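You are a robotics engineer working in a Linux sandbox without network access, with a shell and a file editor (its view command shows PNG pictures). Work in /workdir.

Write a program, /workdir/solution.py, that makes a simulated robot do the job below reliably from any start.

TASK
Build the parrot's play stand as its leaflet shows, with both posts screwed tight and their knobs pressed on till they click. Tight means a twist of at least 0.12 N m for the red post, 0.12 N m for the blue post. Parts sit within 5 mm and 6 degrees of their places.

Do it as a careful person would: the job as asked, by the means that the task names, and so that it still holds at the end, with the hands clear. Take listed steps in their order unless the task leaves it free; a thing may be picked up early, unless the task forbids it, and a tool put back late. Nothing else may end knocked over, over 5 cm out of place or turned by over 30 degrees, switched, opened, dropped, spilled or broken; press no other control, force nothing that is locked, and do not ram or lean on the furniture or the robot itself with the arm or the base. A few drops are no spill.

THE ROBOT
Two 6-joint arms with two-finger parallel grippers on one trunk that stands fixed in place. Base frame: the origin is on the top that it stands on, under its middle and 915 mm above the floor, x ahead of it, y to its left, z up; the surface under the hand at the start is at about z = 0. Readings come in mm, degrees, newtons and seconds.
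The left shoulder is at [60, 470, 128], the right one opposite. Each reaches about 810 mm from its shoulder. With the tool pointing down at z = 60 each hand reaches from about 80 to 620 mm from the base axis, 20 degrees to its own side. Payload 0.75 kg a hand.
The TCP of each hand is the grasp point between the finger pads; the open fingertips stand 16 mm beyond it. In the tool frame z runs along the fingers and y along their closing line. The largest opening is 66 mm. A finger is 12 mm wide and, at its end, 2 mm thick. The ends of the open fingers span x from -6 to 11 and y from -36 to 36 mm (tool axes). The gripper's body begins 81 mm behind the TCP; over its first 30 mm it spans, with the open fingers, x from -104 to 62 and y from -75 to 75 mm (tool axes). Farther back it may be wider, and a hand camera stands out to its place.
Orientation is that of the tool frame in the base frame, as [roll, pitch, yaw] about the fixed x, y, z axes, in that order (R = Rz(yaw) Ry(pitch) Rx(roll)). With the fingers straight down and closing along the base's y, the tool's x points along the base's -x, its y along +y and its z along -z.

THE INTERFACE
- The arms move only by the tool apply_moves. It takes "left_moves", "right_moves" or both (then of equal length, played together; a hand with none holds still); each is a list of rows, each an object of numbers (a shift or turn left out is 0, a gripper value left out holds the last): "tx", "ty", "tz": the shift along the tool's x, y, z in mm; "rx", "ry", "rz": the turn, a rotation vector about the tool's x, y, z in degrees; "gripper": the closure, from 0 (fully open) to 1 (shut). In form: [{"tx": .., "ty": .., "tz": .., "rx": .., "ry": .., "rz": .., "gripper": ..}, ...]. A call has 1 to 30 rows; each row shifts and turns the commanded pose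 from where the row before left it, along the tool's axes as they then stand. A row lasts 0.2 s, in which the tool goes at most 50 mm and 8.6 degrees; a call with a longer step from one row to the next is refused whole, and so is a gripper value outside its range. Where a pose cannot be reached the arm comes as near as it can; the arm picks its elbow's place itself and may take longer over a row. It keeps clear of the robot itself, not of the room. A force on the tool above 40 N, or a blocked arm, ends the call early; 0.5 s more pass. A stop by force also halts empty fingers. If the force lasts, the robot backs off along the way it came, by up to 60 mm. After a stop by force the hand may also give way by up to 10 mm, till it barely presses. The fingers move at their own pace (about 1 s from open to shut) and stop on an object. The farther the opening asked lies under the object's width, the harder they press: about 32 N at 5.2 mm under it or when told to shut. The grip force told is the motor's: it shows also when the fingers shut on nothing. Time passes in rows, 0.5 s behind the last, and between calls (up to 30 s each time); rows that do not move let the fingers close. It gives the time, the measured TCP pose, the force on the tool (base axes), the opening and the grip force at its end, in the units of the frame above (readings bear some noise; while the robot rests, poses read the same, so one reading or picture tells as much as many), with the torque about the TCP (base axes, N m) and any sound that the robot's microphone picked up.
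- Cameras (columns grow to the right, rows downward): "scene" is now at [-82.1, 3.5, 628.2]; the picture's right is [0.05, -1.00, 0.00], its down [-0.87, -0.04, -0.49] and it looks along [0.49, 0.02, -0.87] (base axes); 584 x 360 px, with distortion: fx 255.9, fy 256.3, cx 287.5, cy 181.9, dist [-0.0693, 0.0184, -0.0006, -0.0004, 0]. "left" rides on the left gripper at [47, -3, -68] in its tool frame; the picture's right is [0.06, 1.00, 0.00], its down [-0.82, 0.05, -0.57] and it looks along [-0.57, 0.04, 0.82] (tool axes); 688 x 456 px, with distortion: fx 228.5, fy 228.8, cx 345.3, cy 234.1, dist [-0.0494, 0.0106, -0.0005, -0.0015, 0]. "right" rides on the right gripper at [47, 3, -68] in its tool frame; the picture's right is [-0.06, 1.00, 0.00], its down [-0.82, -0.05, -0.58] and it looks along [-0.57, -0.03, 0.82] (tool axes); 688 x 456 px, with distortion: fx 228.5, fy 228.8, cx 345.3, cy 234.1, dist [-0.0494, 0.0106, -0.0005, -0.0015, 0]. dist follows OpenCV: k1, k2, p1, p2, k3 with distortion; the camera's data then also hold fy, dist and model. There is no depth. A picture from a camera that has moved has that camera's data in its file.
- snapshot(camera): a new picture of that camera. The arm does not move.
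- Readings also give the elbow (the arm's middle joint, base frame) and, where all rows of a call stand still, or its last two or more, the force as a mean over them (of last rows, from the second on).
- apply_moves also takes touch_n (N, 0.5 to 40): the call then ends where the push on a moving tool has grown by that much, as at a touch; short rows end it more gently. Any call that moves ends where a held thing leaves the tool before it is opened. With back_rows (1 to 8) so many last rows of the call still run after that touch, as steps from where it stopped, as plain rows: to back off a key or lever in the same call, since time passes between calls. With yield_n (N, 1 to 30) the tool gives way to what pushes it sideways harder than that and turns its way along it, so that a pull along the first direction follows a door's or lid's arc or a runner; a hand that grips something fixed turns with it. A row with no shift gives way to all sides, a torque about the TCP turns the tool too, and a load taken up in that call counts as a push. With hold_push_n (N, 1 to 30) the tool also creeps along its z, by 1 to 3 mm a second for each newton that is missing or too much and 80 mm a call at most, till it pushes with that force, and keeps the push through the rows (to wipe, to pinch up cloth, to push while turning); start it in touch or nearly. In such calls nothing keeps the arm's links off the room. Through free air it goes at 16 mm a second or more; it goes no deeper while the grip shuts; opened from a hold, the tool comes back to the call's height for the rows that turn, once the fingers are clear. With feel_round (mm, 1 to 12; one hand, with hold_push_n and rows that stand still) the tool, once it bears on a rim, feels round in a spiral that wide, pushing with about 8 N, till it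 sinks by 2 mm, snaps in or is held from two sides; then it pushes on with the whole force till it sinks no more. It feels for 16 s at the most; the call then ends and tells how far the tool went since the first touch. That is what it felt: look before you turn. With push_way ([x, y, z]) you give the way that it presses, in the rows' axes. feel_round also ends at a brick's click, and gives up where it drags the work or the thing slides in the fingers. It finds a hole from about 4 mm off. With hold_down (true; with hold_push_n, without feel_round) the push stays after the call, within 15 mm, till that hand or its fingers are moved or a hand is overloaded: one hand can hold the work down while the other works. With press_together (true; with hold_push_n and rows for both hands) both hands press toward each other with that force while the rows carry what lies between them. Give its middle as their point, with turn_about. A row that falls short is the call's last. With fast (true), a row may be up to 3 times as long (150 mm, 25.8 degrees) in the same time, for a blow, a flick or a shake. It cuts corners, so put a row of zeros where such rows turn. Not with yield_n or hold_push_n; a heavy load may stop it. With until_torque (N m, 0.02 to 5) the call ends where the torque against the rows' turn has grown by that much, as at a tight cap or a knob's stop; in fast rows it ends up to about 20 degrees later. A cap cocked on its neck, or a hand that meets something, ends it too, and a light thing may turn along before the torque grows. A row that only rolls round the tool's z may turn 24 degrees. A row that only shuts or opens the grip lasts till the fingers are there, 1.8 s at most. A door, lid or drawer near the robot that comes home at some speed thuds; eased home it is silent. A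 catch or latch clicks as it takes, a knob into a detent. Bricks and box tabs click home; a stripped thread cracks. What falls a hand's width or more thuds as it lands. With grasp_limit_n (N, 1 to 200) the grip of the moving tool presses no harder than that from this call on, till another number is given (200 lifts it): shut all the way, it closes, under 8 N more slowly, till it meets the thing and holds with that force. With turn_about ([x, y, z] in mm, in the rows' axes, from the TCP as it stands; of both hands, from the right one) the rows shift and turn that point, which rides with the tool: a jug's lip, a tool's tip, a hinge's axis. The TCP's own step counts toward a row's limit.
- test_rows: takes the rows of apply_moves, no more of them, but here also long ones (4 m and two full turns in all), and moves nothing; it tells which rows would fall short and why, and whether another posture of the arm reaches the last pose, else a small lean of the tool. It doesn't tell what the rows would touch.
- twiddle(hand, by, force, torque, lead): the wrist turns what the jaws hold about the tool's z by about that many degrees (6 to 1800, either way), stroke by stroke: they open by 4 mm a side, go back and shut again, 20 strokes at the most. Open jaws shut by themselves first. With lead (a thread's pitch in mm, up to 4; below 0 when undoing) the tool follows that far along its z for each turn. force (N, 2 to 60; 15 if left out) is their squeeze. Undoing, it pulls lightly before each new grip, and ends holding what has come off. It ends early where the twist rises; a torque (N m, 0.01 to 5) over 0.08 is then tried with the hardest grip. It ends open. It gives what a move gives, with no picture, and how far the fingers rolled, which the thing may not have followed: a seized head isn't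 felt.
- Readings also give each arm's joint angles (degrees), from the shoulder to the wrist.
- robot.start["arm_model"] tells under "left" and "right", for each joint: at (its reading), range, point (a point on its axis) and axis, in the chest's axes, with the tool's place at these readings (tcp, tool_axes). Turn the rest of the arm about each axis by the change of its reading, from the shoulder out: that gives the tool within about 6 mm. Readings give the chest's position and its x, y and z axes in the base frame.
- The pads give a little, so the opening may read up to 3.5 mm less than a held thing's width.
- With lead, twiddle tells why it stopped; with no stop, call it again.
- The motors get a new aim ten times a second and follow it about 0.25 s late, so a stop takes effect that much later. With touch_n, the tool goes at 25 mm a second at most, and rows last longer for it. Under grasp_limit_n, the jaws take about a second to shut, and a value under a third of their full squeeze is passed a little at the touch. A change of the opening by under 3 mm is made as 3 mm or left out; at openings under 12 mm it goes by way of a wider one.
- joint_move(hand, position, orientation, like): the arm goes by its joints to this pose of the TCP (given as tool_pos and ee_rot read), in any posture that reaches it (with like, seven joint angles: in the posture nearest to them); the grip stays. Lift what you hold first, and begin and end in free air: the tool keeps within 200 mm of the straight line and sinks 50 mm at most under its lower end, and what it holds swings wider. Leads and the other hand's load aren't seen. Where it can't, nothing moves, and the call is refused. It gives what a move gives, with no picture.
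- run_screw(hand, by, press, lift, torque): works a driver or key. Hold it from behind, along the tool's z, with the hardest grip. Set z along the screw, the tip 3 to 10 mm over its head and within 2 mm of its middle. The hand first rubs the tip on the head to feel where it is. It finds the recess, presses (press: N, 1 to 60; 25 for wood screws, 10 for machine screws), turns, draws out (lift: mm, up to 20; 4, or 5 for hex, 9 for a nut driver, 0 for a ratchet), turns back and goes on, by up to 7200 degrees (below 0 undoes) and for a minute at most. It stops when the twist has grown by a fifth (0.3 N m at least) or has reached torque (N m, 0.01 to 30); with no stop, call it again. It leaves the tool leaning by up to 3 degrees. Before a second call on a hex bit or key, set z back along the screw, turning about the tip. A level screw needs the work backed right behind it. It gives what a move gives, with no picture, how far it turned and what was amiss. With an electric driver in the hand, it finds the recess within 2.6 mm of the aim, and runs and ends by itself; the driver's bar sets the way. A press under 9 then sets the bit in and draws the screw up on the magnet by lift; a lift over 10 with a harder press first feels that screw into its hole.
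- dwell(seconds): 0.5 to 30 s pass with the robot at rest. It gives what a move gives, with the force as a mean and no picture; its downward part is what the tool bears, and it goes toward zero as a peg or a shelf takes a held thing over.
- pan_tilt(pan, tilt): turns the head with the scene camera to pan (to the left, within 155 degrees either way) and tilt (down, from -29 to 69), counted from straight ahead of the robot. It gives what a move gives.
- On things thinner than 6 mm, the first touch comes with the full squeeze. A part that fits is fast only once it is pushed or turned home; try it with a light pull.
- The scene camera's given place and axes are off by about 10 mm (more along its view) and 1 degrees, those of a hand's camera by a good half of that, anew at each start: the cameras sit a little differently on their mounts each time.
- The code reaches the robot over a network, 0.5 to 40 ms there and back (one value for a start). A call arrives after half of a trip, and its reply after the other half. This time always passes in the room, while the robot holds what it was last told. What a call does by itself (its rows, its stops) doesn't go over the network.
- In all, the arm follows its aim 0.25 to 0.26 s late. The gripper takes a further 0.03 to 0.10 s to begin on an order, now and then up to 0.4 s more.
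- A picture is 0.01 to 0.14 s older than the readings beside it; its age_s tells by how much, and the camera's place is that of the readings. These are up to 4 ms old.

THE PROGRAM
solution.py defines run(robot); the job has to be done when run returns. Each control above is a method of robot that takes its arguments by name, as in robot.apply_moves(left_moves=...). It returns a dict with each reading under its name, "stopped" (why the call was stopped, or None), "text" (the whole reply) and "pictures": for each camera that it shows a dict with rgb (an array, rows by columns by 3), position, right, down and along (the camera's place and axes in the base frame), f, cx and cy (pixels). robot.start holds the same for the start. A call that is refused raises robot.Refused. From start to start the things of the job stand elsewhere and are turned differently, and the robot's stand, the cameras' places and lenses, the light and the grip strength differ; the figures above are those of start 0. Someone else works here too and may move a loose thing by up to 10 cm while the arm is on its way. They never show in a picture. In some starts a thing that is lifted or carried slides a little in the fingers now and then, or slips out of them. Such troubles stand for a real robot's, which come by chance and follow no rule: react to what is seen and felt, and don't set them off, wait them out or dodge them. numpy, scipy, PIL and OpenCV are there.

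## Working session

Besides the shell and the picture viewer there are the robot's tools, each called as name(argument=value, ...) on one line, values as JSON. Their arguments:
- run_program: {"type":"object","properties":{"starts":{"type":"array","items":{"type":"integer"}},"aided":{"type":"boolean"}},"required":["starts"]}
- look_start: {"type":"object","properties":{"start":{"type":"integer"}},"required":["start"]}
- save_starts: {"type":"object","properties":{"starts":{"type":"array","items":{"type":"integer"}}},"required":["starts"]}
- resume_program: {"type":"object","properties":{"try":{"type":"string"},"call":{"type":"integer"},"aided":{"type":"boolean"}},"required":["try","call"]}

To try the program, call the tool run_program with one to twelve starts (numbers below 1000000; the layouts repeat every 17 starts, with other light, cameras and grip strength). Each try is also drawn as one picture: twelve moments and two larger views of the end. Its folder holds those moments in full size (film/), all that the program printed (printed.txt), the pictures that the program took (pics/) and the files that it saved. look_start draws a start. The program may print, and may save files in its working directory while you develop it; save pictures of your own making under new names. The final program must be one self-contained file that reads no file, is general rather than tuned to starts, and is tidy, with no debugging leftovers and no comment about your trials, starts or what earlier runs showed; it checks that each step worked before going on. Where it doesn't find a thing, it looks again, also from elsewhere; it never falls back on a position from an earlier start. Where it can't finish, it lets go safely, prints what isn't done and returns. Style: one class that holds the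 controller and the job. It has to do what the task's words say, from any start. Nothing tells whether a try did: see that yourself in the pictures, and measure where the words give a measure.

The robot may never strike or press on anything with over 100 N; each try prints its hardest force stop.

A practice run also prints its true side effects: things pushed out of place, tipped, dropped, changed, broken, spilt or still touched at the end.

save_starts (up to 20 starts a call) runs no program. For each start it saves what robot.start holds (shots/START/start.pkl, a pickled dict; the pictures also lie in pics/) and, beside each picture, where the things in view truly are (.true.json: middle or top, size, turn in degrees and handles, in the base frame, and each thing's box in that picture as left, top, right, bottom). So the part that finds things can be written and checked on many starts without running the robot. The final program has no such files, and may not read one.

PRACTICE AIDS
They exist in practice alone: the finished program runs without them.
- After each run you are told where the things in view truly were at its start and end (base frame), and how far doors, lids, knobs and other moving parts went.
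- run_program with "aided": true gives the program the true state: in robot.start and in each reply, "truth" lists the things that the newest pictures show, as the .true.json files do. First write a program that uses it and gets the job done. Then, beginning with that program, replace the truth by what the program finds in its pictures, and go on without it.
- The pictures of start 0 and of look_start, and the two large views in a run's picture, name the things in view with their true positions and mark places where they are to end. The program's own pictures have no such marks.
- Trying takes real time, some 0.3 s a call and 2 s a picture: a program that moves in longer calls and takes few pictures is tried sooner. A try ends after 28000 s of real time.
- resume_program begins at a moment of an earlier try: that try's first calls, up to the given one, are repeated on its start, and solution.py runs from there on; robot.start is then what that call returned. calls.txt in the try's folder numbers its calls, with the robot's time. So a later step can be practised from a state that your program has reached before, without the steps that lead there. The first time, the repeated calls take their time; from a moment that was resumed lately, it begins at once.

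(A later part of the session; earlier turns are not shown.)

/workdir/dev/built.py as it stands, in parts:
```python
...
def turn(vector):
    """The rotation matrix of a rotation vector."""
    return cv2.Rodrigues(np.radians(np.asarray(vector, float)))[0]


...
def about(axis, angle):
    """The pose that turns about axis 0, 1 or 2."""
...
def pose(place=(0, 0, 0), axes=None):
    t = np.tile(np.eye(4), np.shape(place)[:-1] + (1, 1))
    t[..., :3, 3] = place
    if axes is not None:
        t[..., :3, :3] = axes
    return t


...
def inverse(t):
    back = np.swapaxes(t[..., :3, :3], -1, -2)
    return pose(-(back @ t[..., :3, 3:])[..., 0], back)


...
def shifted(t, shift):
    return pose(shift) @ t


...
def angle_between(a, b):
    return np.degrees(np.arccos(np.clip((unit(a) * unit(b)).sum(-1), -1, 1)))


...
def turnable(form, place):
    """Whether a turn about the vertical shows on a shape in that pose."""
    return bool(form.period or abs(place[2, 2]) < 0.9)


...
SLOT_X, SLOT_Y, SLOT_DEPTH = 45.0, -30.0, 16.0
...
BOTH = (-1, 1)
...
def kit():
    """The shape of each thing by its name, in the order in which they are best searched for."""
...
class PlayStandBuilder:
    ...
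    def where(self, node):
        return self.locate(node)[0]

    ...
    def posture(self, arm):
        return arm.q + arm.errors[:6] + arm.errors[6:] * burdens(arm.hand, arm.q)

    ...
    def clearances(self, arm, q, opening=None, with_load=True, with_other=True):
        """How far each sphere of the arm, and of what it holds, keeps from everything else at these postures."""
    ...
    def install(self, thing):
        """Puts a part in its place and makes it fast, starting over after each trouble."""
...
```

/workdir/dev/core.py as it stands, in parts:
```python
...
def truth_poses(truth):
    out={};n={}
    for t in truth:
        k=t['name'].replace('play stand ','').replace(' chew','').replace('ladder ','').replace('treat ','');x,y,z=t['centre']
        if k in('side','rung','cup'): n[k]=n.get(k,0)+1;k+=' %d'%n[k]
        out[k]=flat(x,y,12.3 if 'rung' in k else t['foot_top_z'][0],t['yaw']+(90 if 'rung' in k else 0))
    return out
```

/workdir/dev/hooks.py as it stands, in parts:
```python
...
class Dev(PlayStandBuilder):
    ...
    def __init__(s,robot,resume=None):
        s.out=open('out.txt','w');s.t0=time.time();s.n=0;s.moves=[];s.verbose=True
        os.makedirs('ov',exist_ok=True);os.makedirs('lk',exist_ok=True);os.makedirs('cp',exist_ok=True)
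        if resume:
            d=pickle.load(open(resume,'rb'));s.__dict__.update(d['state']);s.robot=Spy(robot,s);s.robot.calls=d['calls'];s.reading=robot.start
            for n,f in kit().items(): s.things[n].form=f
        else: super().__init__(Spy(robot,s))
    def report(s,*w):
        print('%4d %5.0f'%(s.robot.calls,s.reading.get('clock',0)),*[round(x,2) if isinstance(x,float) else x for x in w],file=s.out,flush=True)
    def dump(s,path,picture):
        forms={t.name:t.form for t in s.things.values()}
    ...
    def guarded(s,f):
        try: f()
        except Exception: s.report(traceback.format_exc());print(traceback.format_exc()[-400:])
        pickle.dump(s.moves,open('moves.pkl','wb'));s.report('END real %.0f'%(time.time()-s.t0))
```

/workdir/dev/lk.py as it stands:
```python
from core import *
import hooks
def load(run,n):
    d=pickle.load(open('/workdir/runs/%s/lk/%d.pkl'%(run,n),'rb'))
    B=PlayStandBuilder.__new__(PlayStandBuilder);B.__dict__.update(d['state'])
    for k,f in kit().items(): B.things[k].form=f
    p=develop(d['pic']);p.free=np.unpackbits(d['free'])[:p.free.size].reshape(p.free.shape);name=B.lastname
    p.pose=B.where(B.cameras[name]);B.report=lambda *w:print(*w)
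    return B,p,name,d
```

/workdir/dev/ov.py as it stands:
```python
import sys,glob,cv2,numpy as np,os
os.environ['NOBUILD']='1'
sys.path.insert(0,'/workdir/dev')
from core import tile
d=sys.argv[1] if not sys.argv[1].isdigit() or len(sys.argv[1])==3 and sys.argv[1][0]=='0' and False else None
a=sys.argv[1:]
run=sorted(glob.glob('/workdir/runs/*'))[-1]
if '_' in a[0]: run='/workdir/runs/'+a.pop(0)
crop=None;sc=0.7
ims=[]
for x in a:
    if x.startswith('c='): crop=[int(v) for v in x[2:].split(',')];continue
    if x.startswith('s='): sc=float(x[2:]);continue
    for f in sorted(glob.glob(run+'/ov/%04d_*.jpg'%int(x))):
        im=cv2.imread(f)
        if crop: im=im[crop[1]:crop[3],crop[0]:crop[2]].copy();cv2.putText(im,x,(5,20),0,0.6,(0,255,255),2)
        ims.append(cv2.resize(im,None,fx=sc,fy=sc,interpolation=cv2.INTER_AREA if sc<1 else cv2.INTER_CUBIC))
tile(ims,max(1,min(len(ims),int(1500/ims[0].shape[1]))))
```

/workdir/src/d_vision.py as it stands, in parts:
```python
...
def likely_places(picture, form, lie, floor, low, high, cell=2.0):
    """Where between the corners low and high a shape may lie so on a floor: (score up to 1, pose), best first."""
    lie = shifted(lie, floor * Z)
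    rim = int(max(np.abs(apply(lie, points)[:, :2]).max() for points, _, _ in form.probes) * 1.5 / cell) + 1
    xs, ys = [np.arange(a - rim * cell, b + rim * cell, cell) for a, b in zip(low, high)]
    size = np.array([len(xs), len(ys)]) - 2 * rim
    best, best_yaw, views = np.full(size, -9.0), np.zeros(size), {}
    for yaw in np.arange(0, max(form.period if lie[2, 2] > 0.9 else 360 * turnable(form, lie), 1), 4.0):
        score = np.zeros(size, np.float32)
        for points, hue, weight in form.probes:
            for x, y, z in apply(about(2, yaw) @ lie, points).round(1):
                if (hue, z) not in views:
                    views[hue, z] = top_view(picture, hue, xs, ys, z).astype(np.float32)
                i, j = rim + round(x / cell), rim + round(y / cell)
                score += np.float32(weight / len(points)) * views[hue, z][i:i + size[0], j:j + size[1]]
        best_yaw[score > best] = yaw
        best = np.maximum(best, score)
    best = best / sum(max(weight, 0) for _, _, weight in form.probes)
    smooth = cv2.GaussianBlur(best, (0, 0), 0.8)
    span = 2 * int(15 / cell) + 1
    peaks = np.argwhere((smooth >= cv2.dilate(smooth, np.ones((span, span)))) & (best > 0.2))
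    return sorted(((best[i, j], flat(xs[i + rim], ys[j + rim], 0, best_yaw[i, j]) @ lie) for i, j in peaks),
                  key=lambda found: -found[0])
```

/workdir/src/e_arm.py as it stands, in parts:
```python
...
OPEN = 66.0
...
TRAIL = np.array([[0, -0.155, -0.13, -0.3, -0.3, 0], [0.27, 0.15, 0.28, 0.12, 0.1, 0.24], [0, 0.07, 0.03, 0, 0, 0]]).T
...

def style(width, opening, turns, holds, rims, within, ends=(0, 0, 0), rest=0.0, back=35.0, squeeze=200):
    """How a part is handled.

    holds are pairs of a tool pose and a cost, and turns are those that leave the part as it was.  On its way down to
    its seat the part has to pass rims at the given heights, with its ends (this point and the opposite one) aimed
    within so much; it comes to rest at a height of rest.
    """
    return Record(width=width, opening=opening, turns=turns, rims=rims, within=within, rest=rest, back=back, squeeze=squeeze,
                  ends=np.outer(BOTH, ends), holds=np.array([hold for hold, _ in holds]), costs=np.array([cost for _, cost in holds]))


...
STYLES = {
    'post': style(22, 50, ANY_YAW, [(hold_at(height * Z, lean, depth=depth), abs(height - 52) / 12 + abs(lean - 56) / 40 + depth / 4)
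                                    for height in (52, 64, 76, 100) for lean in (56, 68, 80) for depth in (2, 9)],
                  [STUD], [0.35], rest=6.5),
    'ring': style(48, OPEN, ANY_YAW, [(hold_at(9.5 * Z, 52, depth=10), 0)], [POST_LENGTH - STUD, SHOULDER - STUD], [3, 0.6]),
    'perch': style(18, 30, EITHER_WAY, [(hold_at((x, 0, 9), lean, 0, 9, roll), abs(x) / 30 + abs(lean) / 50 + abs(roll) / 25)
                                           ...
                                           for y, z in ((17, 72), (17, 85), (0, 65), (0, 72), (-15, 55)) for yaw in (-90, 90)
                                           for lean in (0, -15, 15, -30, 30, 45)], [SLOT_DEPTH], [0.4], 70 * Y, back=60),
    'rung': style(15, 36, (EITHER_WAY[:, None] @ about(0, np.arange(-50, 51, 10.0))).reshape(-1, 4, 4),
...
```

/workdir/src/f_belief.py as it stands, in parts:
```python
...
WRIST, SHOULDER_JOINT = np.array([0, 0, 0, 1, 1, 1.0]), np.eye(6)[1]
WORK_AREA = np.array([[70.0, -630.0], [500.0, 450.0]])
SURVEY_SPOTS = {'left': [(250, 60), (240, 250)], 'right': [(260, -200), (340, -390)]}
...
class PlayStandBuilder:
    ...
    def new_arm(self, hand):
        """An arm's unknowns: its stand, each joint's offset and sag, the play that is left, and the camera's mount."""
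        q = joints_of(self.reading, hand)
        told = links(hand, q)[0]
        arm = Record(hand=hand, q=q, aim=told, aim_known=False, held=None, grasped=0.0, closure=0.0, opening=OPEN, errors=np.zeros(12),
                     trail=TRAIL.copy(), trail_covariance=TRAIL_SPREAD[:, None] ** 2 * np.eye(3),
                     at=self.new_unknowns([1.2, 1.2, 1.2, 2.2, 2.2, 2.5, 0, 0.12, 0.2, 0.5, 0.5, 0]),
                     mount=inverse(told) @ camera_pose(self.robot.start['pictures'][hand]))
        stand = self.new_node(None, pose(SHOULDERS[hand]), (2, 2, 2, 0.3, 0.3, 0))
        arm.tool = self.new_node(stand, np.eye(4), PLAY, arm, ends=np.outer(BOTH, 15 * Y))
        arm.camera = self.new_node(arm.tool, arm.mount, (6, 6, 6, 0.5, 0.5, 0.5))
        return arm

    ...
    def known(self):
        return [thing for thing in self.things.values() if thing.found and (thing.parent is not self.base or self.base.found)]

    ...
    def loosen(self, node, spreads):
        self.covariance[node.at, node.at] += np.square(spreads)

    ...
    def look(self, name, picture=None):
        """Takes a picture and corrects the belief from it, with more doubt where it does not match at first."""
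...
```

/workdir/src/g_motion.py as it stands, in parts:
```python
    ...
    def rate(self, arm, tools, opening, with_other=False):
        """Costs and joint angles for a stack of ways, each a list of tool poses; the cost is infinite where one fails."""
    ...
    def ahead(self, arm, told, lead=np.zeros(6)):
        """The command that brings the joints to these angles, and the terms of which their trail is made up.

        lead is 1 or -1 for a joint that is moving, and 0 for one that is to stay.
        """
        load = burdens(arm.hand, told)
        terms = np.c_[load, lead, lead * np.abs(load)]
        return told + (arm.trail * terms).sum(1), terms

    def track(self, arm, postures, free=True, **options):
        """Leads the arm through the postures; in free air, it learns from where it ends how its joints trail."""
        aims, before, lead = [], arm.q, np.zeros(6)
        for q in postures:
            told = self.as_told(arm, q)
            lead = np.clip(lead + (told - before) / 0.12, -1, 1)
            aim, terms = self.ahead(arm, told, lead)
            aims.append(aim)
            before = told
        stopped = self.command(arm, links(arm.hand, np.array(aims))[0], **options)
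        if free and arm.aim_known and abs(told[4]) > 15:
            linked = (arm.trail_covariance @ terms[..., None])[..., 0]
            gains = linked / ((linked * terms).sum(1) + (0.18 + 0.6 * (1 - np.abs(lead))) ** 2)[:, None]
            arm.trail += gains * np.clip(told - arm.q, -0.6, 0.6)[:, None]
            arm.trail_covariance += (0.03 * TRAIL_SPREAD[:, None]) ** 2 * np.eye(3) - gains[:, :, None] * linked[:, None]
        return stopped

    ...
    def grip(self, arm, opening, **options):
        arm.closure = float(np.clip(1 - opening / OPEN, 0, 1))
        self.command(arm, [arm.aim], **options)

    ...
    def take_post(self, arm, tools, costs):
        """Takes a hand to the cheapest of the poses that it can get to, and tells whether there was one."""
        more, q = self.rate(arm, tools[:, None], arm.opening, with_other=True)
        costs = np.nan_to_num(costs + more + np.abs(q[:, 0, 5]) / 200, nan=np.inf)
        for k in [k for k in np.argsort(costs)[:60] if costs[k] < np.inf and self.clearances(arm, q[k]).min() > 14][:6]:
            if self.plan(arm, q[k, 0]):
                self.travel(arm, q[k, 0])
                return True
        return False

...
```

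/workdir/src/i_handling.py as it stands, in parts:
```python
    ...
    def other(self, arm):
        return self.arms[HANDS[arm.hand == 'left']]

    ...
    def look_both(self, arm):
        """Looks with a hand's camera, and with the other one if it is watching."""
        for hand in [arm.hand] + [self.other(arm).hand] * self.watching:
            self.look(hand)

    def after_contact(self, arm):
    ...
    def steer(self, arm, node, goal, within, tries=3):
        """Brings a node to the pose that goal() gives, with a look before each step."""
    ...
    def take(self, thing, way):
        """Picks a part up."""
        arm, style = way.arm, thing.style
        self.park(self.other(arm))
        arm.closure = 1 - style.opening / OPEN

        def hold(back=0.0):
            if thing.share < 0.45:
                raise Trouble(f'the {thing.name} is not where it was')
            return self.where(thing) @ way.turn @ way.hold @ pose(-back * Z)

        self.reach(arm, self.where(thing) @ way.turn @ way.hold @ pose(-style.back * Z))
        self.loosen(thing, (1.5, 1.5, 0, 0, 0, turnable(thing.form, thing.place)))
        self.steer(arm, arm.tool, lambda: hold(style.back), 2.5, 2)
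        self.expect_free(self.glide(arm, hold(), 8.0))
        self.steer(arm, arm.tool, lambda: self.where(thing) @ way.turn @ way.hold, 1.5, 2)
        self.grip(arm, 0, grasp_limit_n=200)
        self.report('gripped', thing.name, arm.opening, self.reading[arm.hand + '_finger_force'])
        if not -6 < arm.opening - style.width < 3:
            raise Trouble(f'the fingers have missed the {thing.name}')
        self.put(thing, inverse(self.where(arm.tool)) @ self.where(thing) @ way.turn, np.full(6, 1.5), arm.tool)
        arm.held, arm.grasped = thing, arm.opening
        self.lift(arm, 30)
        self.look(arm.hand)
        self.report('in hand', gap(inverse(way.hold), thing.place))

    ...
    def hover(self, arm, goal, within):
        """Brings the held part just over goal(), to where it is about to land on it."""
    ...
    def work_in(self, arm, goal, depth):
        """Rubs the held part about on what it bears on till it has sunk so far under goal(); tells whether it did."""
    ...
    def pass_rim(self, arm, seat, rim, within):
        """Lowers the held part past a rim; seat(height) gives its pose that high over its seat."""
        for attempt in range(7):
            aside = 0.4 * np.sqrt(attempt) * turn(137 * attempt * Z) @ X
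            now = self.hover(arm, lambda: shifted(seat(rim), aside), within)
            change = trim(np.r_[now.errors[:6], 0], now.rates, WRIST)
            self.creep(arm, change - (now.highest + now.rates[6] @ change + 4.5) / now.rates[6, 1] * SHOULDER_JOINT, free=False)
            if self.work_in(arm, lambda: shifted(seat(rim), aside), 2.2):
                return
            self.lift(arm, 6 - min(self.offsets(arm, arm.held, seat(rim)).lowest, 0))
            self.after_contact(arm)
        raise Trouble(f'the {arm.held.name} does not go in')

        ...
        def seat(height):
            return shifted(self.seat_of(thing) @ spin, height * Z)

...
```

```bash
cd /workdir && grep -h ' cand ' runs/039_start*/out.txt | awk '$1<20' | cut -c12-90 | sort | awk '{printf "%s%s", $0, (NR%2?"  |":"\n")}' | tr -s ' '; echo; grep -h ' cand ' runs/039_start2/out.txt | awk '$1>20' | cut -c1-90 | head -12; cat dev/t_search.py
```

```text
 cand base left 0.5 [248. -58. 0.] 0.03 320 | cand base left 0.5 [256. -30. 0.] 0.01 354
 cand base left 0.52 [204. -42. 0.] 0.02 331 | cand base left 0.78 [228. -98. 0.] 0.89 290
 cand base left 0.83 [282. -88. 0.] 0.91 325 | cand base right 0.91 [256. -74. 0.] 0.9 365
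 cand base right 0.93 [ 240. -112. 0.] 0.8 405 | cand base scene 0.97 [ 258. -102. 0.] 0.95 290
 cand base scene 1.0 [ 238. -116. 0.] 0.92 353 | cand blue knob scene 1.0 [258. 232. 5.] 1.0 16
 cand blue knob scene 1.0 [272. 236. 5.] 1.0 19 | cand blue post scene 0.84 [356. 212. 8.] 0.91 65
 cand blue post scene 0.85 [342. 210. 8.] 0.84 54 | cand cup 1 left 0.47 [174. 194. 5.] 1.0 36
 cand cup 1 left 0.94 [190. 200. 5.] 0.86 50 | cand cup 2 left 0.55 [366. 254. 5.] 0.4 33
 cand cup 2 left 0.92 [188. 288. 5.] 0.76 59 | cand cup 2 left 0.99 [168. 284. 5.] 0.91 62
 cand green ring scene 1.0 [258. 160. 5.] 1.0 30 | cand green ring scene 1.0 [270. 162. 5.] 1.0 36
 cand perch left 0.56 [314. 100. 5.] 0.09 141 | cand perch left 0.68 [262. 96. 5.] 0.77 164
 cand perch left 0.87 [254. 104. 5.] 0.49 182 | cand perch left 0.87 [300. 104. 5.] 0.45 177
 cand perch left 0.97 [276. 104. 5.] 0.69 176 | cand red knob scene 1.0 [256. 296. 5.] 1.0 16
 cand red knob scene 1.0 [272. 300. 5.] 1.0 20 | cand red post scene 0.84 [338. 284. 8.] 0.85 56
 cand red post scene 0.84 [356. 286. 8.] 0.91 68 | cand rung 1 right 0.98 [ 252. -336. 12.3] 0.93 88
 cand rung 1 right 1.0 [ 246. -316. 12.3] 0.8 82 | cand rung 2 right 0.56 [ 296. -368. 12.3] 0.31 80
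 cand rung 2 right 0.71 [ 270. -370. 12.3] 0.55 85 | cand rung 2 right 1.0 [ 258. -456. 12.3] 0.98 87
 cand rung 3 right 1.0 [ 254. -436. 12.3] 0.95 87 | cand rung 3 right 1.0 [ 260. -516. 12.3] 0.98 89
 cand rung 4 right 0.99 [ 254. -398. 12.3] 0.96 87 | cand rung 4 right 0.99 [ 264. -494. 12.3] 0.98 88
 cand side 1 right 0.47 [ 350. -314. 5.] 0.0 73 | cand side 1 right 0.51 [ 416. -322. 5.] 0.13 109
 cand side 1 right 0.54 [ 424. -346. 5.] 0.08 141 | cand side 1 right 0.56 [ 358. -342. 5.] 0.14 95
 cand side 1 right 0.56 [ 386. -322. 5.] 0.05 113 | cand side 1 right 0.57 [ 382. -366. 5.] 0.08 121
 cand side 1 right 0.57 [ 386. -334. 5.] 0.05 119 | cand side 1 right 0.63 [ 352. -366. 5.] 0.04 145
 cand side 1 right 0.65 [ 348. -360. 5.] 0.64 110 | cand side 1 right 0.69 [ 414. -378. 5.] 0.84 121
 cand side 1 right 0.76 [ 352. -382. 5.] 0.91 120 | cand side 2 right 0.51 [ 416. -322. 5.] 0.13 109
 cand side 2 right 0.52 [ 436. -302. 5.] 0.16 82 | cand side 2 right 0.53 [ 414. -314. 5.] 0.12 75
 cand side 2 right 0.54 [ 418. -340. 5.] 0.12 111 | cand side 2 right 0.54 [ 424. -346. 5.] 0.08 141
 cand side 2 right 0.55 [ 408. -334. 5.] 0.16 87 | cand side 2 right 0.55 [ 428. -276. 5.] 0.38 82
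 cand side 2 right 0.56 [ 358. -342. 5.] 0.31 49 | cand side 2 right 0.56 [ 386. -322. 5.] 0.05 113
 cand side 2 right 0.63 [ 352. -366. 5.] 0.04 145 | cand side 2 right 0.67 [ 408. -356. 5.] 0.64 118
 cand side 2 right 0.69 [ 414. -378. 5.] 0.87 117 | cand yellow ring scene 0.97 [ 394. -502. 5.] 0.81 26
 cand yellow ring scene 1.0 [ 388. -478. 5.] 0.91 28 |
 701   857   cand cup 2 left 0.49 [208. -78.  26.] 0.62 19
 714   889   cand cup 2 right 0.52 [264.    11.94  26.  ] 0.47 38
 714   889   cand cup 2 right 0.47 [ 342.   -242.06   26.  ] 0.3 57
 717   897   cand cup 2 left 0.52 [ 286.   -112.06   26.  ] 0.26 9
 717   897   cand cup 2 left 0.51 [ 252.   -108.06   26.  ] 0.33 20
 717   897   cand cup 2 left 0.48 [ 306.   -112.06   26.  ] 0.47 19
 720   905   cand cup 2 right 0.54 [262.  12.  26.] 0.45 32
 720   905   cand cup 2 right 0.48 [282. -94.  26.] 0.59 22
 720   905   cand cup 2 right 0.46 [ 234. -100.   26.] 0.78 23
 720   905   cand cup 2 right 0.45 [ 252. -100.   26.] 0.5 23
 733   936   cand cup 2 right 0.55 [262.     8.16  26.  ] 0.58 31
 733   936   cand cup 2 right 0.45 [ 368.   -243.84   26.  ] 0.43 53
from core import *
for s in range(17):
    st=pickle.load(open(f'/workdir/shots/{s}/start.pkl','rb'));T=truth_poses(json.load(open(f'/workdir/shots/{s}/pics/000_scene.true.json'))['things'])
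    pic=develop(st['pictures']['scene']);out=[];t0=time.time()
    for name,form in kit().items():
        if name[-1] in '234': continue
        c=likely_places(pic,form,0 if name=='base' else 5,*WORK_AREA,3.0)
        tr=[P for k,P in T.items() if k.split()[0]==name.split()[0] and (k==name or name[-1]=='1')]
        if not tr: continue
        good=[];bad=0
        for sc,P in c:
            if any(length(P[:2,3]-Q[:2,3])<35 and (not form.period or abs(wrap(yaw_of(P)-yaw_of(Q),form.period))<12) for Q in tr) and len(good)<len(tr): good.append(sc)
            else: bad=max(bad,sc)
        out.append('%s %d/%d'%(name[:1]+name.split()[-1][:1],100*(min(good) if len(good)==len(tr) else 0),100*bad))
    print(s,' '.join(out),'%.1f'%(time.time()-t0))
```

```bash
cd /workdir && rm -rf runs/03[0-6]_*/{lk,pics,ov} runs/02*/{lk,pics,ov} && python3 - <<'E'
import re
def sub(f,a,b,n=1):
    s=open('src/'+f).read(); assert s.count(a)>=1,(f,a); open('src/'+f,'w').write(s.replace(a,b) if n==0 else s.replace(a,b,n))
# search: no peaks on the border
sub('d_vision.py',"""    xs, ys = [np.arange(a - rim * cell, b + rim * cell, cell) for a, b in zip(low, high)]
""","""    span = int(15 / cell)
    xs, ys = [np.arange(a - (rim + span) * cell, b + (rim + span) * cell, cell) for a, b in zip(low, high)]
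""")
sub('d_vision.py',"""    span = 2 * int(15 / cell) + 1
    peaks = np.argwhere((smooth >= cv2.dilate(smooth, np.ones((span, span)))) & (best > 0.2))
""","""    peaks = (smooth >= cv2.dilate(smooth, np.ones((2 * span + 1, 2 * span + 1)))) & (best > 0.2)
    peaks = np.argwhere(peaks[span:-span, span:-span]) + span
""")
sub('f_belief.py',"WORK_AREA = np.array([[70.0, -630.0], [500.0, 450.0]])","WORK_AREA = np.array([[-60.0, -630.0], [500.0, 450.0]])")
sub('f_belief.py',"errors=np.zeros(12),\n                     trail=TRAIL.copy(),","errors=np.zeros(12),\n                     bias=np.zeros(6), trail=TRAIL.copy(),")
sub('g_motion.py',"return told + (arm.trail * terms).sum(1), terms","return told + (arm.trail * terms).sum(1) + arm.bias, terms")
sub('g_motion.py',"""            arm.trail += gains * np.clip(told - arm.q, -0.6, 0.6)[:, None]
""","""            short = np.clip(told - arm.q, -0.6, 0.6) + arm.bias
            arm.trail += gains * short[:, None]
            arm.bias = 0.55 * short
""")
sub('g_motion.py',"""        more, q = self.rate(arm, tools[:, None], arm.opening, with_other=True)
""","""        if arm.closure:
            self.grip(arm, OPEN)
        more, q = self.rate(arm, tools[:, None], OPEN, with_other=True)
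""")
sub('e_arm.py',"rest=0.0, back=35.0, squeeze=200):","rest=0.0, back=35.0, cant=0.0):")
sub('e_arm.py',"back=back, squeeze=squeeze,","back=back, cant=cant,")
sub('e_arm.py',"within so much; it comes to rest at a height of rest.","within so much; it comes to rest at a height of rest.  A cant about its y makes one edge of its foot dip in first.")
sub('e_arm.py',"[SLOT_DEPTH], [0.4], 70 * Y, back=60)","[SLOT_DEPTH], [0.7], 70 * Y, back=60, cant=7)")
sub('i_handling.py','''        """Looks with a hand's camera, and with the other one if it is watching."""
        for hand in [arm.hand] + [self.other(arm).hand] * self.watching:
            self.look(hand)
''','''        """Looks with a hand's camera, and with the other one if it is watching; each thing keeps its better match."""
        self.look(arm.hand)
        if self.watching:
            matches = [(thing.share, thing.shown) for thing in self.known()]
            self.look(self.other(arm).hand)
            for thing, match in zip(self.known(), matches):
                thing.share, thing.shown = max(match, (thing.share, thing.shown), key=lambda match: match[0] * min(match[1], 15))
''')
sub('i_handling.py','''        for attempt in range(7):
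            aside = 0.4 * np.sqrt(attempt) * turn(137 * attempt * Z) @ X
            now = self.hover(arm, lambda: shifted(seat(rim), aside), within)
''','''        cants = arm.held.style.cant * np.array(BOTH)
        cant = cants[self.rate(arm, (seat(rim) @ about(1, cants) @ inverse(arm.held.place))[:, None], arm.opening)[0].argmin()]

        def goal(short=0.0):
            return shifted(seat(rim), aside) @ pose(-short * cant * X) @ about(1, cant)

        for attempt in range(7):
            aside = 0.4 * np.sqrt(attempt) * turn(137 * attempt * Z) @ X
            now = self.hover(arm, lambda: goal(0.2), within)
''')
sub('i_handling.py',"if self.work_in(arm, lambda: shifted(seat(rim), aside), 2.2):","if self.work_in(arm, goal, 2.2):")
sub('i_handling.py','''        self.loosen(thing, (1.5, 1.5, 0, 0, 0, turnable(thing.form, thing.place)))
        self.steer(arm, arm.tool, lambda: hold(style.back), 2.5, 2)
''','''        self.loosen(thing, (1.5, 1.5, 0, 0, 0, turnable(thing.form, thing.place)))
        self.steer(arm, arm.tool, lambda: hold(style.back), 2.5, 2)
''')
E
python3 - <<'E'
s=open('/workdir/dev/hooks.py').read()
s=s.replace("            for n,f in kit().items(): s.things[n].form=f\n","            for n,f in kit().items():\n                t=s.things[n];t.form=f;t.style=STYLES.get(t.kind)\n                if t.style: t.ends=t.style.ends\n            for a in s.arms.values(): a.__dict__.setdefault('bias',np.zeros(6))\n")
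open('/workdir/dev/hooks.py','w').write(s)
E
grep CHECKPOINT runs/039_start4/out.txt | head -20 | cut -c1-60; cat > solution.py <<'E'
import sys; sys.path.insert(0,'/workdir/dev')
from hooks import *
def run(robot):
    B=Dev(robot,'/workdir/runs/039_start4/cp/396.pkl')
    def go():
        for n in ('side 1','side 2'): B.install(B.things[n])
    B.guarded(go)
E
(sleep 420; for i in 1 2 3 4 5 6; do top -b -n 2 -d 10 | grep -A6 PID | tail -7; done) > /tmp/top.txt 2>&1 &
```

```text
  15    26 CHECKPOINT survey real 25
  28    49 CHECKPOINT hover real 57
  89   134 CHECKPOINT DONE red post real 162
 105   156 CHECKPOINT hover real 190
 161   230 CHECKPOINT DONE blue post real 280
 173   250 CHECKPOINT hover real 302
 207   279 CHECKPOINT DONE yellow ring real 355
 224   308 CHECKPOINT hover real 385
 255   333 CHECKPOINT DONE green ring real 440
 272   356 CHECKPOINT hover real 469
 297   375 CHECKPOINT DONE perch real 510
 311   396 CHECKPOINT hover real 534
 346   432 CHECKPOINT DONE red knob real 601
 360   455 CHECKPOINT hover real 627
 396   488 CHECKPOINT DONE blue knob real 685
 410   504 CHECKPOINT hover real 709
 608   653 CHECKPOINT trouble real 1093
 612   662 CHECKPOINT trouble real 1106
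 645   698 CHECKPOINT hover real 1166
 826   826 CHECKPOINT DONE side 1 real 1502
```

resume_program(try="039_start4", call=396, aided=true)

```text
start 4: the program ran to its end; ended at 1063 s after 682 calls; force stops 0; side effects: gym side0 is still touched; picture: runs/040_start4/film.png
truly, at the start (base frame, mm): play stand base middle [238.0, -112.0, 18.0], turned -3.0 degrees; ladder side middle [349.0, -360.0, 72.0], turned 6.0 degrees; ladder side middle [408.0, -354.0, 72.0], turned 6.0 degrees; ladder rung middle [244.0, -316.0, 12.0], turned -84.0 degrees; ladder rung middle [250.0, -375.0, 12.0], turned -84.0 degrees; ladder rung middle [256.0, -435.0, 12.0], turned -84.0 degrees; ladder rung middle [261.0, -495.0, 12.0], turned -84.0 degrees; treat cup middle [183.0, 290.0, 22.0], turned -89.0 degrees; treat cup middle [185.0, 200.0, 22.0], turned -89.0 degrees; yellow chew ring middle [400.0, -475.0, 13.0], turned -84.0 degrees; green chew ring middle [269.0, 167.0, 13.0], turned -89.0 degrees; perch middle [275.0, 105.0, 14.0], turned 1.0 degrees; red post middle [356.0, 294.0, 111.0], turned -89.0 degrees; red knob middle [268.0, 302.0, 18.0], turned -89.0 degrees; blue post middle [358.0, 219.0, 111.0], turned -89.0 degrees; blue knob middle [269.0, 240.0, 18.0], turned -89.0 degrees
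truly, at the end (base frame, mm): play stand base middle [239.0, -102.0, 18.0], turned -9.0 degrees; ladder side middle [206.0, -110.0, 140.0], turned -7.0 degrees; ladder side middle [408.0, -354.0, 72.0], turned 6.0 degrees; ladder rung middle [244.0, -316.0, 12.0], turned -84.0 degrees; ladder rung middle [250.0, -375.0, 12.0], turned -84.0 degrees; ladder rung middle [256.0, -435.0, 12.0], turned -84.0 degrees; ladder rung middle [261.0, -495.0, 12.0], turned -84.0 degrees; treat cup middle [183.0, 290.0, 22.0], turned -89.0 degrees; treat cup middle [185.0, 200.0, 22.0], turned -89.0 degrees; yellow chew ring middle [144.0, -15.0, 34.0], turned -35.0 degrees; green chew ring middle [358.0, -49.0, 34.0], turned 115.0 degrees; perch middle [251.0, -30.0, 195.0], turned -9.0 degrees; red post middle [144.0, -14.0, 115.0], turned -114.0 degrees; red knob middle [144.0, -14.0, 218.0], turned -113.0 degrees; blue post middle [357.0, -48.0, 115.0], turned -99.0 degrees; blue knob middle [357.0, -48.0, 218.0], turned 22.0 degrees
"/workdir/dev/hooks.py", line 68, in guarded
    try: f()
         ~^^
  File "solution.py", line 6, in go
    for n in ('side 1','side 2'): B.install(B.things[n])
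                                  ~~~~~~~~~^^^^^^^^^^^^^
  File "/workdir/dev/built.py", line 1789, in install
    raise Trouble(f'the {thing.name} could not be put in its place')
built.Trouble: the side 1 could not be put in its place
```

```bash
cd /workdir; cat /tmp/top.txt | cut -c1-100 | head -24; grep -v ' look ' runs/040_start4/out.txt | cut -c1-130 | head -70
```

```text
  PID USER      PR  NI    VIRT    RES    SHR S  %CPU  %MEM     TIME+ COMMAND
    1 root      10 -10   65964  13820  10020 S   0.2   0.3   0:54.43 process_a+
  442 root      20   0   22636  16920   5548 S   0.2   0.4   1:05.98 python3.13
 3682 root      20   0       0      0      0 I   0.2   0.0   0:22.05 kdamond.0
    2 root      20   0       0      0      0 S   0.0   0.0   0:00.00 kthreadd
    3 root      20   0       0      0      0 S   0.0   0.0   0:00.00 pool_work+
    4 root       0 -20       0      0      0 I   0.0   0.0   0:00.00 kworker/R+
  PID USER      PR  NI    VIRT    RES    SHR S  %CPU  %MEM     TIME+ COMMAND
  442 root      20   0   22636  16920   5548 S   0.4   0.4   1:06.02 python3.13
    1 root      10 -10   65964  13820  10020 S   0.2   0.3   0:54.45 process_a+
 3682 root      20   0       0      0      0 I   0.2   0.0   0:22.07 kdamond.0
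 7087 agent     20   0  365628  83800  44048 S   0.1   2.1   0:00.60 python3.13
    2 root      20   0       0      0      0 S   0.0   0.0   0:00.00 kthreadd
    3 root      20   0       0      0      0 S   0.0   0.0   0:00.00 pool_work+
  PID USER      PR  NI    VIRT    RES    SHR S  %CPU  %MEM     TIME+ COMMAND
  442 root      20   0   22636  16920   5548 S   0.3   0.4   1:06.05 python3.13
    1 root      10 -10   65964  13820  10020 S   0.1   0.3   0:54.46 process_a+
 3682 root      20   0       0      0      0 I   0.1   0.0   0:22.08 kdamond.0
 7087 agent     20   0  365628  83800  44048 S   0.1   2.1   0:00.61 python3.13
    2 root      20   0       0      0      0 S   0.0   0.0   0:00.00 kthreadd
    3 root      20   0       0      0      0 S   0.0   0.0   0:00.00 pool_work+
  PID USER      PR  NI    VIRT    RES    SHR S  %CPU  %MEM     TIME+ COMMAND
  442 root      20   0   22636  16920   5548 S   0.3   0.4   1:06.08 python3.13
    1 root      10 -10   65964  13820  10020 S   0.2   0.3   0:54.49 process_a+
 397   488    TRUTH play stand base [ 239. -108.   18.] -8.0 0
 397   488    TRUTH ladder side [ 349. -360.   72.] 6.0 0
 397   488    TRUTH ladder side [ 408. -354.   72.] 6.0 0
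 397   488    TRUTH ladder rung [ 244. -316.   12.] -84.0 90
 397   488    TRUTH ladder rung [ 250. -375.   12.] -84.0 90
 397   488    TRUTH ladder rung [ 256. -435.   12.] -84.0 90
 397   488    TRUTH ladder rung [ 261. -495.   12.] -84.0 90
 397   488    TRUTH treat cup [183. 290.  22.] -89.0 0
 397   488    TRUTH treat cup [185. 200.  22.] -89.0 0
 397   488    TRUTH yellow chew ring [142. -22.  34.] -35.0 0
 397   488    TRUTH green chew ring [356. -54.  34.] 115.0 0
 397   488    TRUTH perch [250. -37. 195.] -8.0 0
 397   488    TRUTH red post [142. -22. 115.] -113.0 0
 397   488    TRUTH red knob [142. -22. 218.] -112.0 0
 397   488    TRUTH blue post [356. -52. 115.] -98.0 0
 397   488    TRUTH blue knob [356. -52. 218.] 23.0 0
 397   488 scene bb:77/323 rp:81/22 bp:37/16 rk:97/26 bk:97/21 yr:75/33 gr:51/14 pp:73/89 s1:87/77 s2:86/73 r1:74/44 r2:49/43 r3:7
 397   488 way side 1 0.89 right [ 0.    2.41 72.65]
 399   492   miss [ 0.13 -0.4   0.15 -0.57 -0.24  0.01  3.76] 0.59
 401   494   miss [-0.68 -0.21 -0.67 -0.24 -0.36  1.45 -1.94] 0.71
 403   496   miss [ 1.76  0.62  1.76  0.64 -0.02 -0.18 -0.13] 1.87
 405   498   miss [ 0.72  0.58  0.72  0.56 -0.05  0.1  -0.23] 0.92
 406   499 gripped side 1 7.2 30.9
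 408   500 in hand [-0.89 -0.89 -0.22  0.85 -0.35  0.28]
 410   504 CHECKPOINT hover real 26
 414   511   aim [ 2.58 -7.65  0.77 -7.43 -1.6  -6.9  14.02] 8.08
 417   513   aim [-0.14 -1.97  0.56 -2.07  0.13  0.17  6.23] 2.15
 420   514   aim [ 1.58 -0.36  1.14 -0.27  0.6  -0.12  6.58] 1.62
 423   516   aim [-1.09 -0.22 -1.11 -0.2   0.64  0.49  6.96] 1.13
 426   518 rim [ 0.08  0.29 -0.36  0.35  0.71  0.9  -1.29] -0.6
 429   522 rim [ 0.55  0.25  0.21  0.29  0.9   1.45 -1.77] -0.95
 432   526 rim [ 0.24 -0.03  1.09 -0.19  1.41  1.6  -2.53] -1.13
 435   530 rim [ 0.27 -0.26  0.56 -0.34  1.47  1.75 -2.8 ] -1.36
 438   532   aim [ 2.92 -1.83  3.34 -1.89  1.79  1.45  6.11] 3.83
 441   534   aim [-0.68 -1.76 -1.43 -1.63  0.13 -0.24  5.55] 2.17
 444   535   aim [ 0.21 -1.71 -0.24 -1.63  0.11 -0.45  5.6 ] 1.72
 447   536   aim [-0.12  0.63  0.1   0.62  0.59 -0.38  6.17] 0.65
 450   538 rim [-0.7   1.78 -0.52  1.75  0.11 -0.07 -0.38] -0.23
 453   542 rim [-0.11  1.71 -0.43  1.76  0.13  0.11 -0.53] -0.39
 456   546 rim [ 0.92  1.35  0.81  1.33  1.27 -0.16 -2.94] -1.37
 459   550 rim [ 0.71  1.93  1.09  1.77  1.98 -0.28 -2.67] -0.23
 462   552   aim [ 3.48  2.55  3.99  2.42  3.16 -1.31  9.48] 4.67
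 465   554   aim [ 0.06 -2.88 -0.07 -2.85  0.19 -0.21  8.33] 2.88
 468   555   aim [ 0.96 -0.26  1.12 -0.28  0.13 -0.15  4.22] 1.15
 471   557 rim [-0.73  1.05 -0.82  1.06  0.11  0.39 -0.29] -0.23
 474   561 rim [ 1.31  0.22 -0.    0.42 -0.11  0.33 -0.69] -0.49
 477   565 rim [-0.12  0.74 -0.6   0.81 -0.02  0.59 -0.63] -0.5
 480   569 rim [ 0.09  0.82 -0.28  0.88  0.04  0.58 -0.93] -0.88
 483   571   aim [ 0.59 -3.35  0.3  -3.3   0.13  0.58  7.56] 3.4
 486   572   aim [ 0.09  0.39 -0.3   0.46  0.61  0.87  5.49] 0.55
 489   574 rim [-0.51  1.39 -1.41  1.53  0.03  1.41  1.01] 1.24
 492   578 rim [0.89 0.52 0.18 0.63 0.09 1.13 1.22] 1.31
 495   582 rim [ 0.57  1.28 -0.07  1.38 -0.06  1.31  0.71] 1.03
 498   586 rim [-0.16  0.59 -0.01  0.56 -0.38  1.36  0.96] 1.68
 501   588   aim [ 1.25 -1.22  1.6  -1.31 -0.56  1.15  8.68] 2.07
 504   590   aim [ 0.81 -0.32  0.6  -0.33 -0.63  1.33  7.27] 0.87
 507   591 rim [-0.78  2.77 -1.13  2.81 -0.52  1.8   3.53] 4.49
 510   596 rim [ 0.82  3.19 -0.22  3.33 -0.7   1.67  3.4 ] 4.54
 513   600 rim [ 1.29  2.24  0.64  2.31 -1.02  1.27  3.86] 5.32
 516   604 rim [ 0.24  1.69 -0.15  1.7  -1.38  1.57  4.54] 6.49
 519   605   aim [-1.96  0.17 -1.57 -0.07 -1.51  1.57 12.56] 1.96
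 522   607   aim [-2.22 -2.89 -2.72 -2.82 -0.15  0.05  6.41] 3.92
 525   608   aim [-0.85 -0.35 -1.23 -0.28  0.34 -0.38  6.64] 1.26
 528   610 rim [ 0.63  2.08  0.63  2.08  0.09  0.07 -0.73] -0.63
 531   614 rim [1.29 1.63 0.63 1.73 0.21 0.04 0.21] 0.46
 534   618 rim [0.43 1.07 0.06 1.13 0.02 0.14 0.42] 0.42
 537   622 rim [ 0.27  0.17  0.42  0.15 -0.23  0.41 -0.16] 0.2
 540   624   aim [ 1.12 -5.61  1.4  -5.68 -0.49  0.42  6.7 ] 5.85
 543   626   aim [1.92 1.58 1.41 1.69 1.15 0.13 7.91] 2.49
 546   627   aim [ 0.86 -0.24 -0.01 -0.09  0.76  0.32  7.92] 0.89
```

```bash
cd /workdir && python3 dev/ov.py 040_start4 s=0.7 425 426 434 435 515 516
```

```text
(no output)
```

View /workdir/dev/c.png

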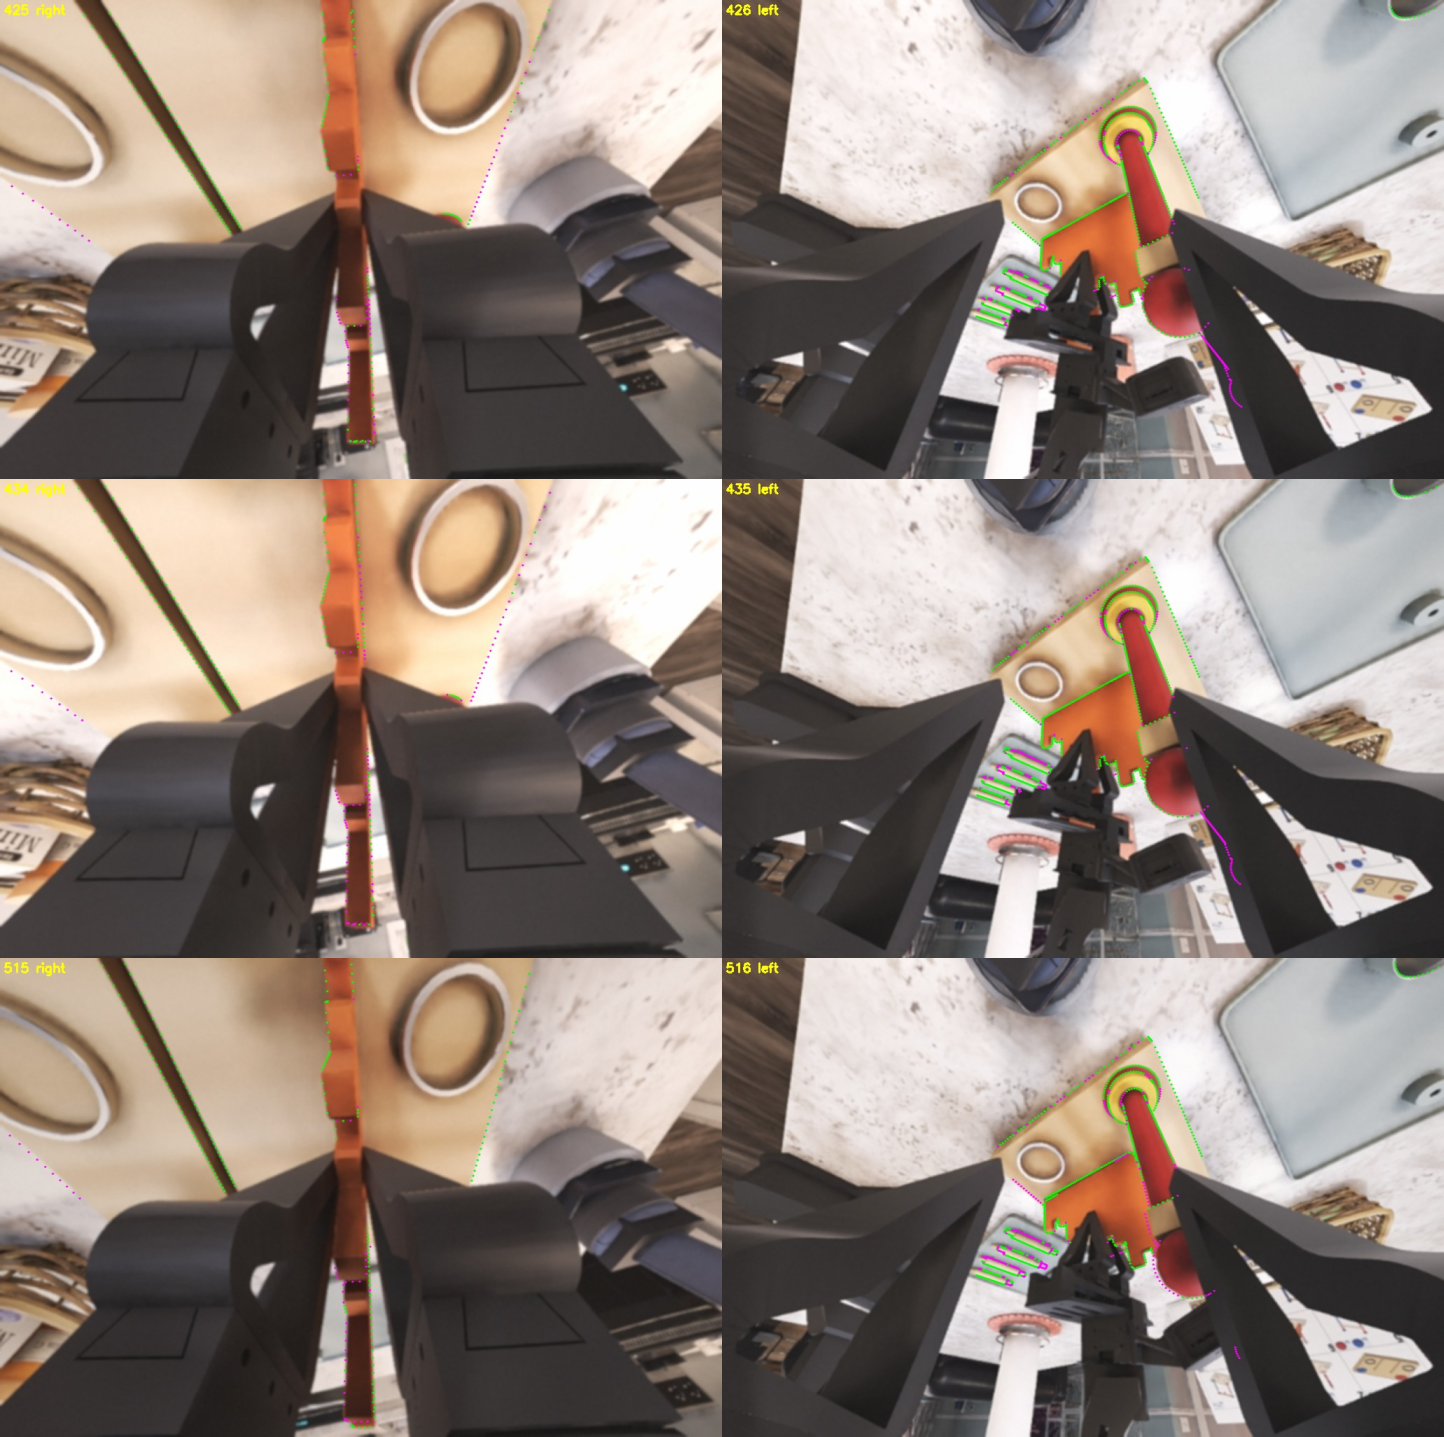

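```bash
cd /workdir && cat > dev/clr.py <<'E'
from lk import *
run=sys.argv[1];hand=sys.argv[2]
for n in sys.argv[3:]:
    B,p,name,d=load(run,int(n));a=B.arms[hand]
    c=B.clearances(a,B.posture(a),with_load=False);k=c.argmin()
    o=[n,'tips %.0f fingers %.0f body %.0f (sphere %d)'%(c[:TIPS].min(),c[TIPS:FINGERS].min(),c[FINGERS:].min(),c[FINGERS:].argmin()),'lean %.0f'%angle_between(B.where(a.tool)[:3,2],-Z),a.q.round(0)]
    if a.held and d['truth']:
        T=truth_poses(d['truth']);t=a.held
        c=[v for k,v in T.items() if k.split()[0]==t.name.split()[0]]
        tr=[x for x in d['truth'] if 'side' in x['name']]
        o.append([(x['centre'],x['yaw'],x['tilt'],x['foot_top_z']) for x in tr if x['centre'][2]>75])
    print(*o)
E
cd dev; python3 clr.py 040_start4 right 426 435 450 459 471 480 489 498 507 516 528 537; python3 - <<'E'
import json
print(json.load(open('/workdir/shots/4/pics/000_scene.true.json'))['things'][1])
E
```

```text
426 tips 35 fingers 35 body 21 (sphere 47) lean 16 [ 62.   1. 116.  14.  52. -33.] [([199.0, -133.0, 91.0], -8.0, 8, [23.0, 159.0])]
435 tips 35 fingers 35 body 19 (sphere 47) lean 16 [ 62.   2. 116.  14.  53. -33.] [([200.0, -134.0, 90.0], -8.0, 9, [22.0, 159.0])]
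450 tips 35 fingers 35 body 14 (sphere 47) lean 14 [ 64.   2. 114.  10.  54. -29.] [([196.0, -131.0, 93.0], -8.0, 7, [25.0, 160.0])]
459 tips 35 fingers 35 body 11 (sphere 47) lean 13 [ 64.   3. 114.   9.  55. -29.] [([197.0, -132.0, 90.0], -8.0, 7, [21.0, 160.0])]
471 tips 35 fingers 35 body 2 (sphere 47) lean 11 [ 64.   5. 111.   9.  60. -28.] [([197.0, -132.0, 92.0], -8.0, 7, [25.0, 159.0])]
480 tips 35 fingers 35 body 2 (sphere 47) lean 10 [ 64.   5. 110.   8.  60. -28.] [([198.0, -132.0, 92.0], -8.0, 7, [25.0, 160.0])]
489 tips 35 fingers 35 body 2 (sphere 47) lean 11 [ 64.   5. 109.   9.  61. -28.] [([199.0, -130.0, 95.0], -8.0, 8, [27.0, 162.0])]
498 tips 35 fingers 35 body 1 (sphere 47) lean 11 [ 64.   6. 109.   9.  61. -28.] [([199.0, -129.0, 95.0], -8.0, 8, [27.0, 163.0])]
507 tips 35 fingers 35 body 1 (sphere 47) lean 11 [ 64.   6. 108.   9.  62. -28.] [([198.0, -128.0, 97.0], -8.0, 8, [29.0, 165.0])]
516 tips 35 fingers 35 body 0 (sphere 47) lean 10 [ 64.   6. 107.   9.  63. -28.] [([199.0, -127.0, 98.0], -8.0, 8, [29.0, 167.0])]
528 tips 35 fingers 35 body 2 (sphere 47) lean 10 [ 64.   5. 110.   8.  60. -27.] [([198.0, -130.0, 93.0], -8.0, 7, [26.0, 160.0])]
537 tips 35 fingers 35 body 2 (sphere 47) lean 10 [ 65.   5. 110.   8.  61. -27.] [([198.0, -131.0, 94.0], -8.0, 7, [26.0, 162.0])]
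{'name': 'ladder side', 'centre': [349.0, -360.0, 72.0], 'size': [8.0, 140.0, 134.0], 'yaw': 6.0, 'tilt': 0, 'foot_top_z': [5.0, 139.0], 'box': [361, 141, 418, 184]}
```

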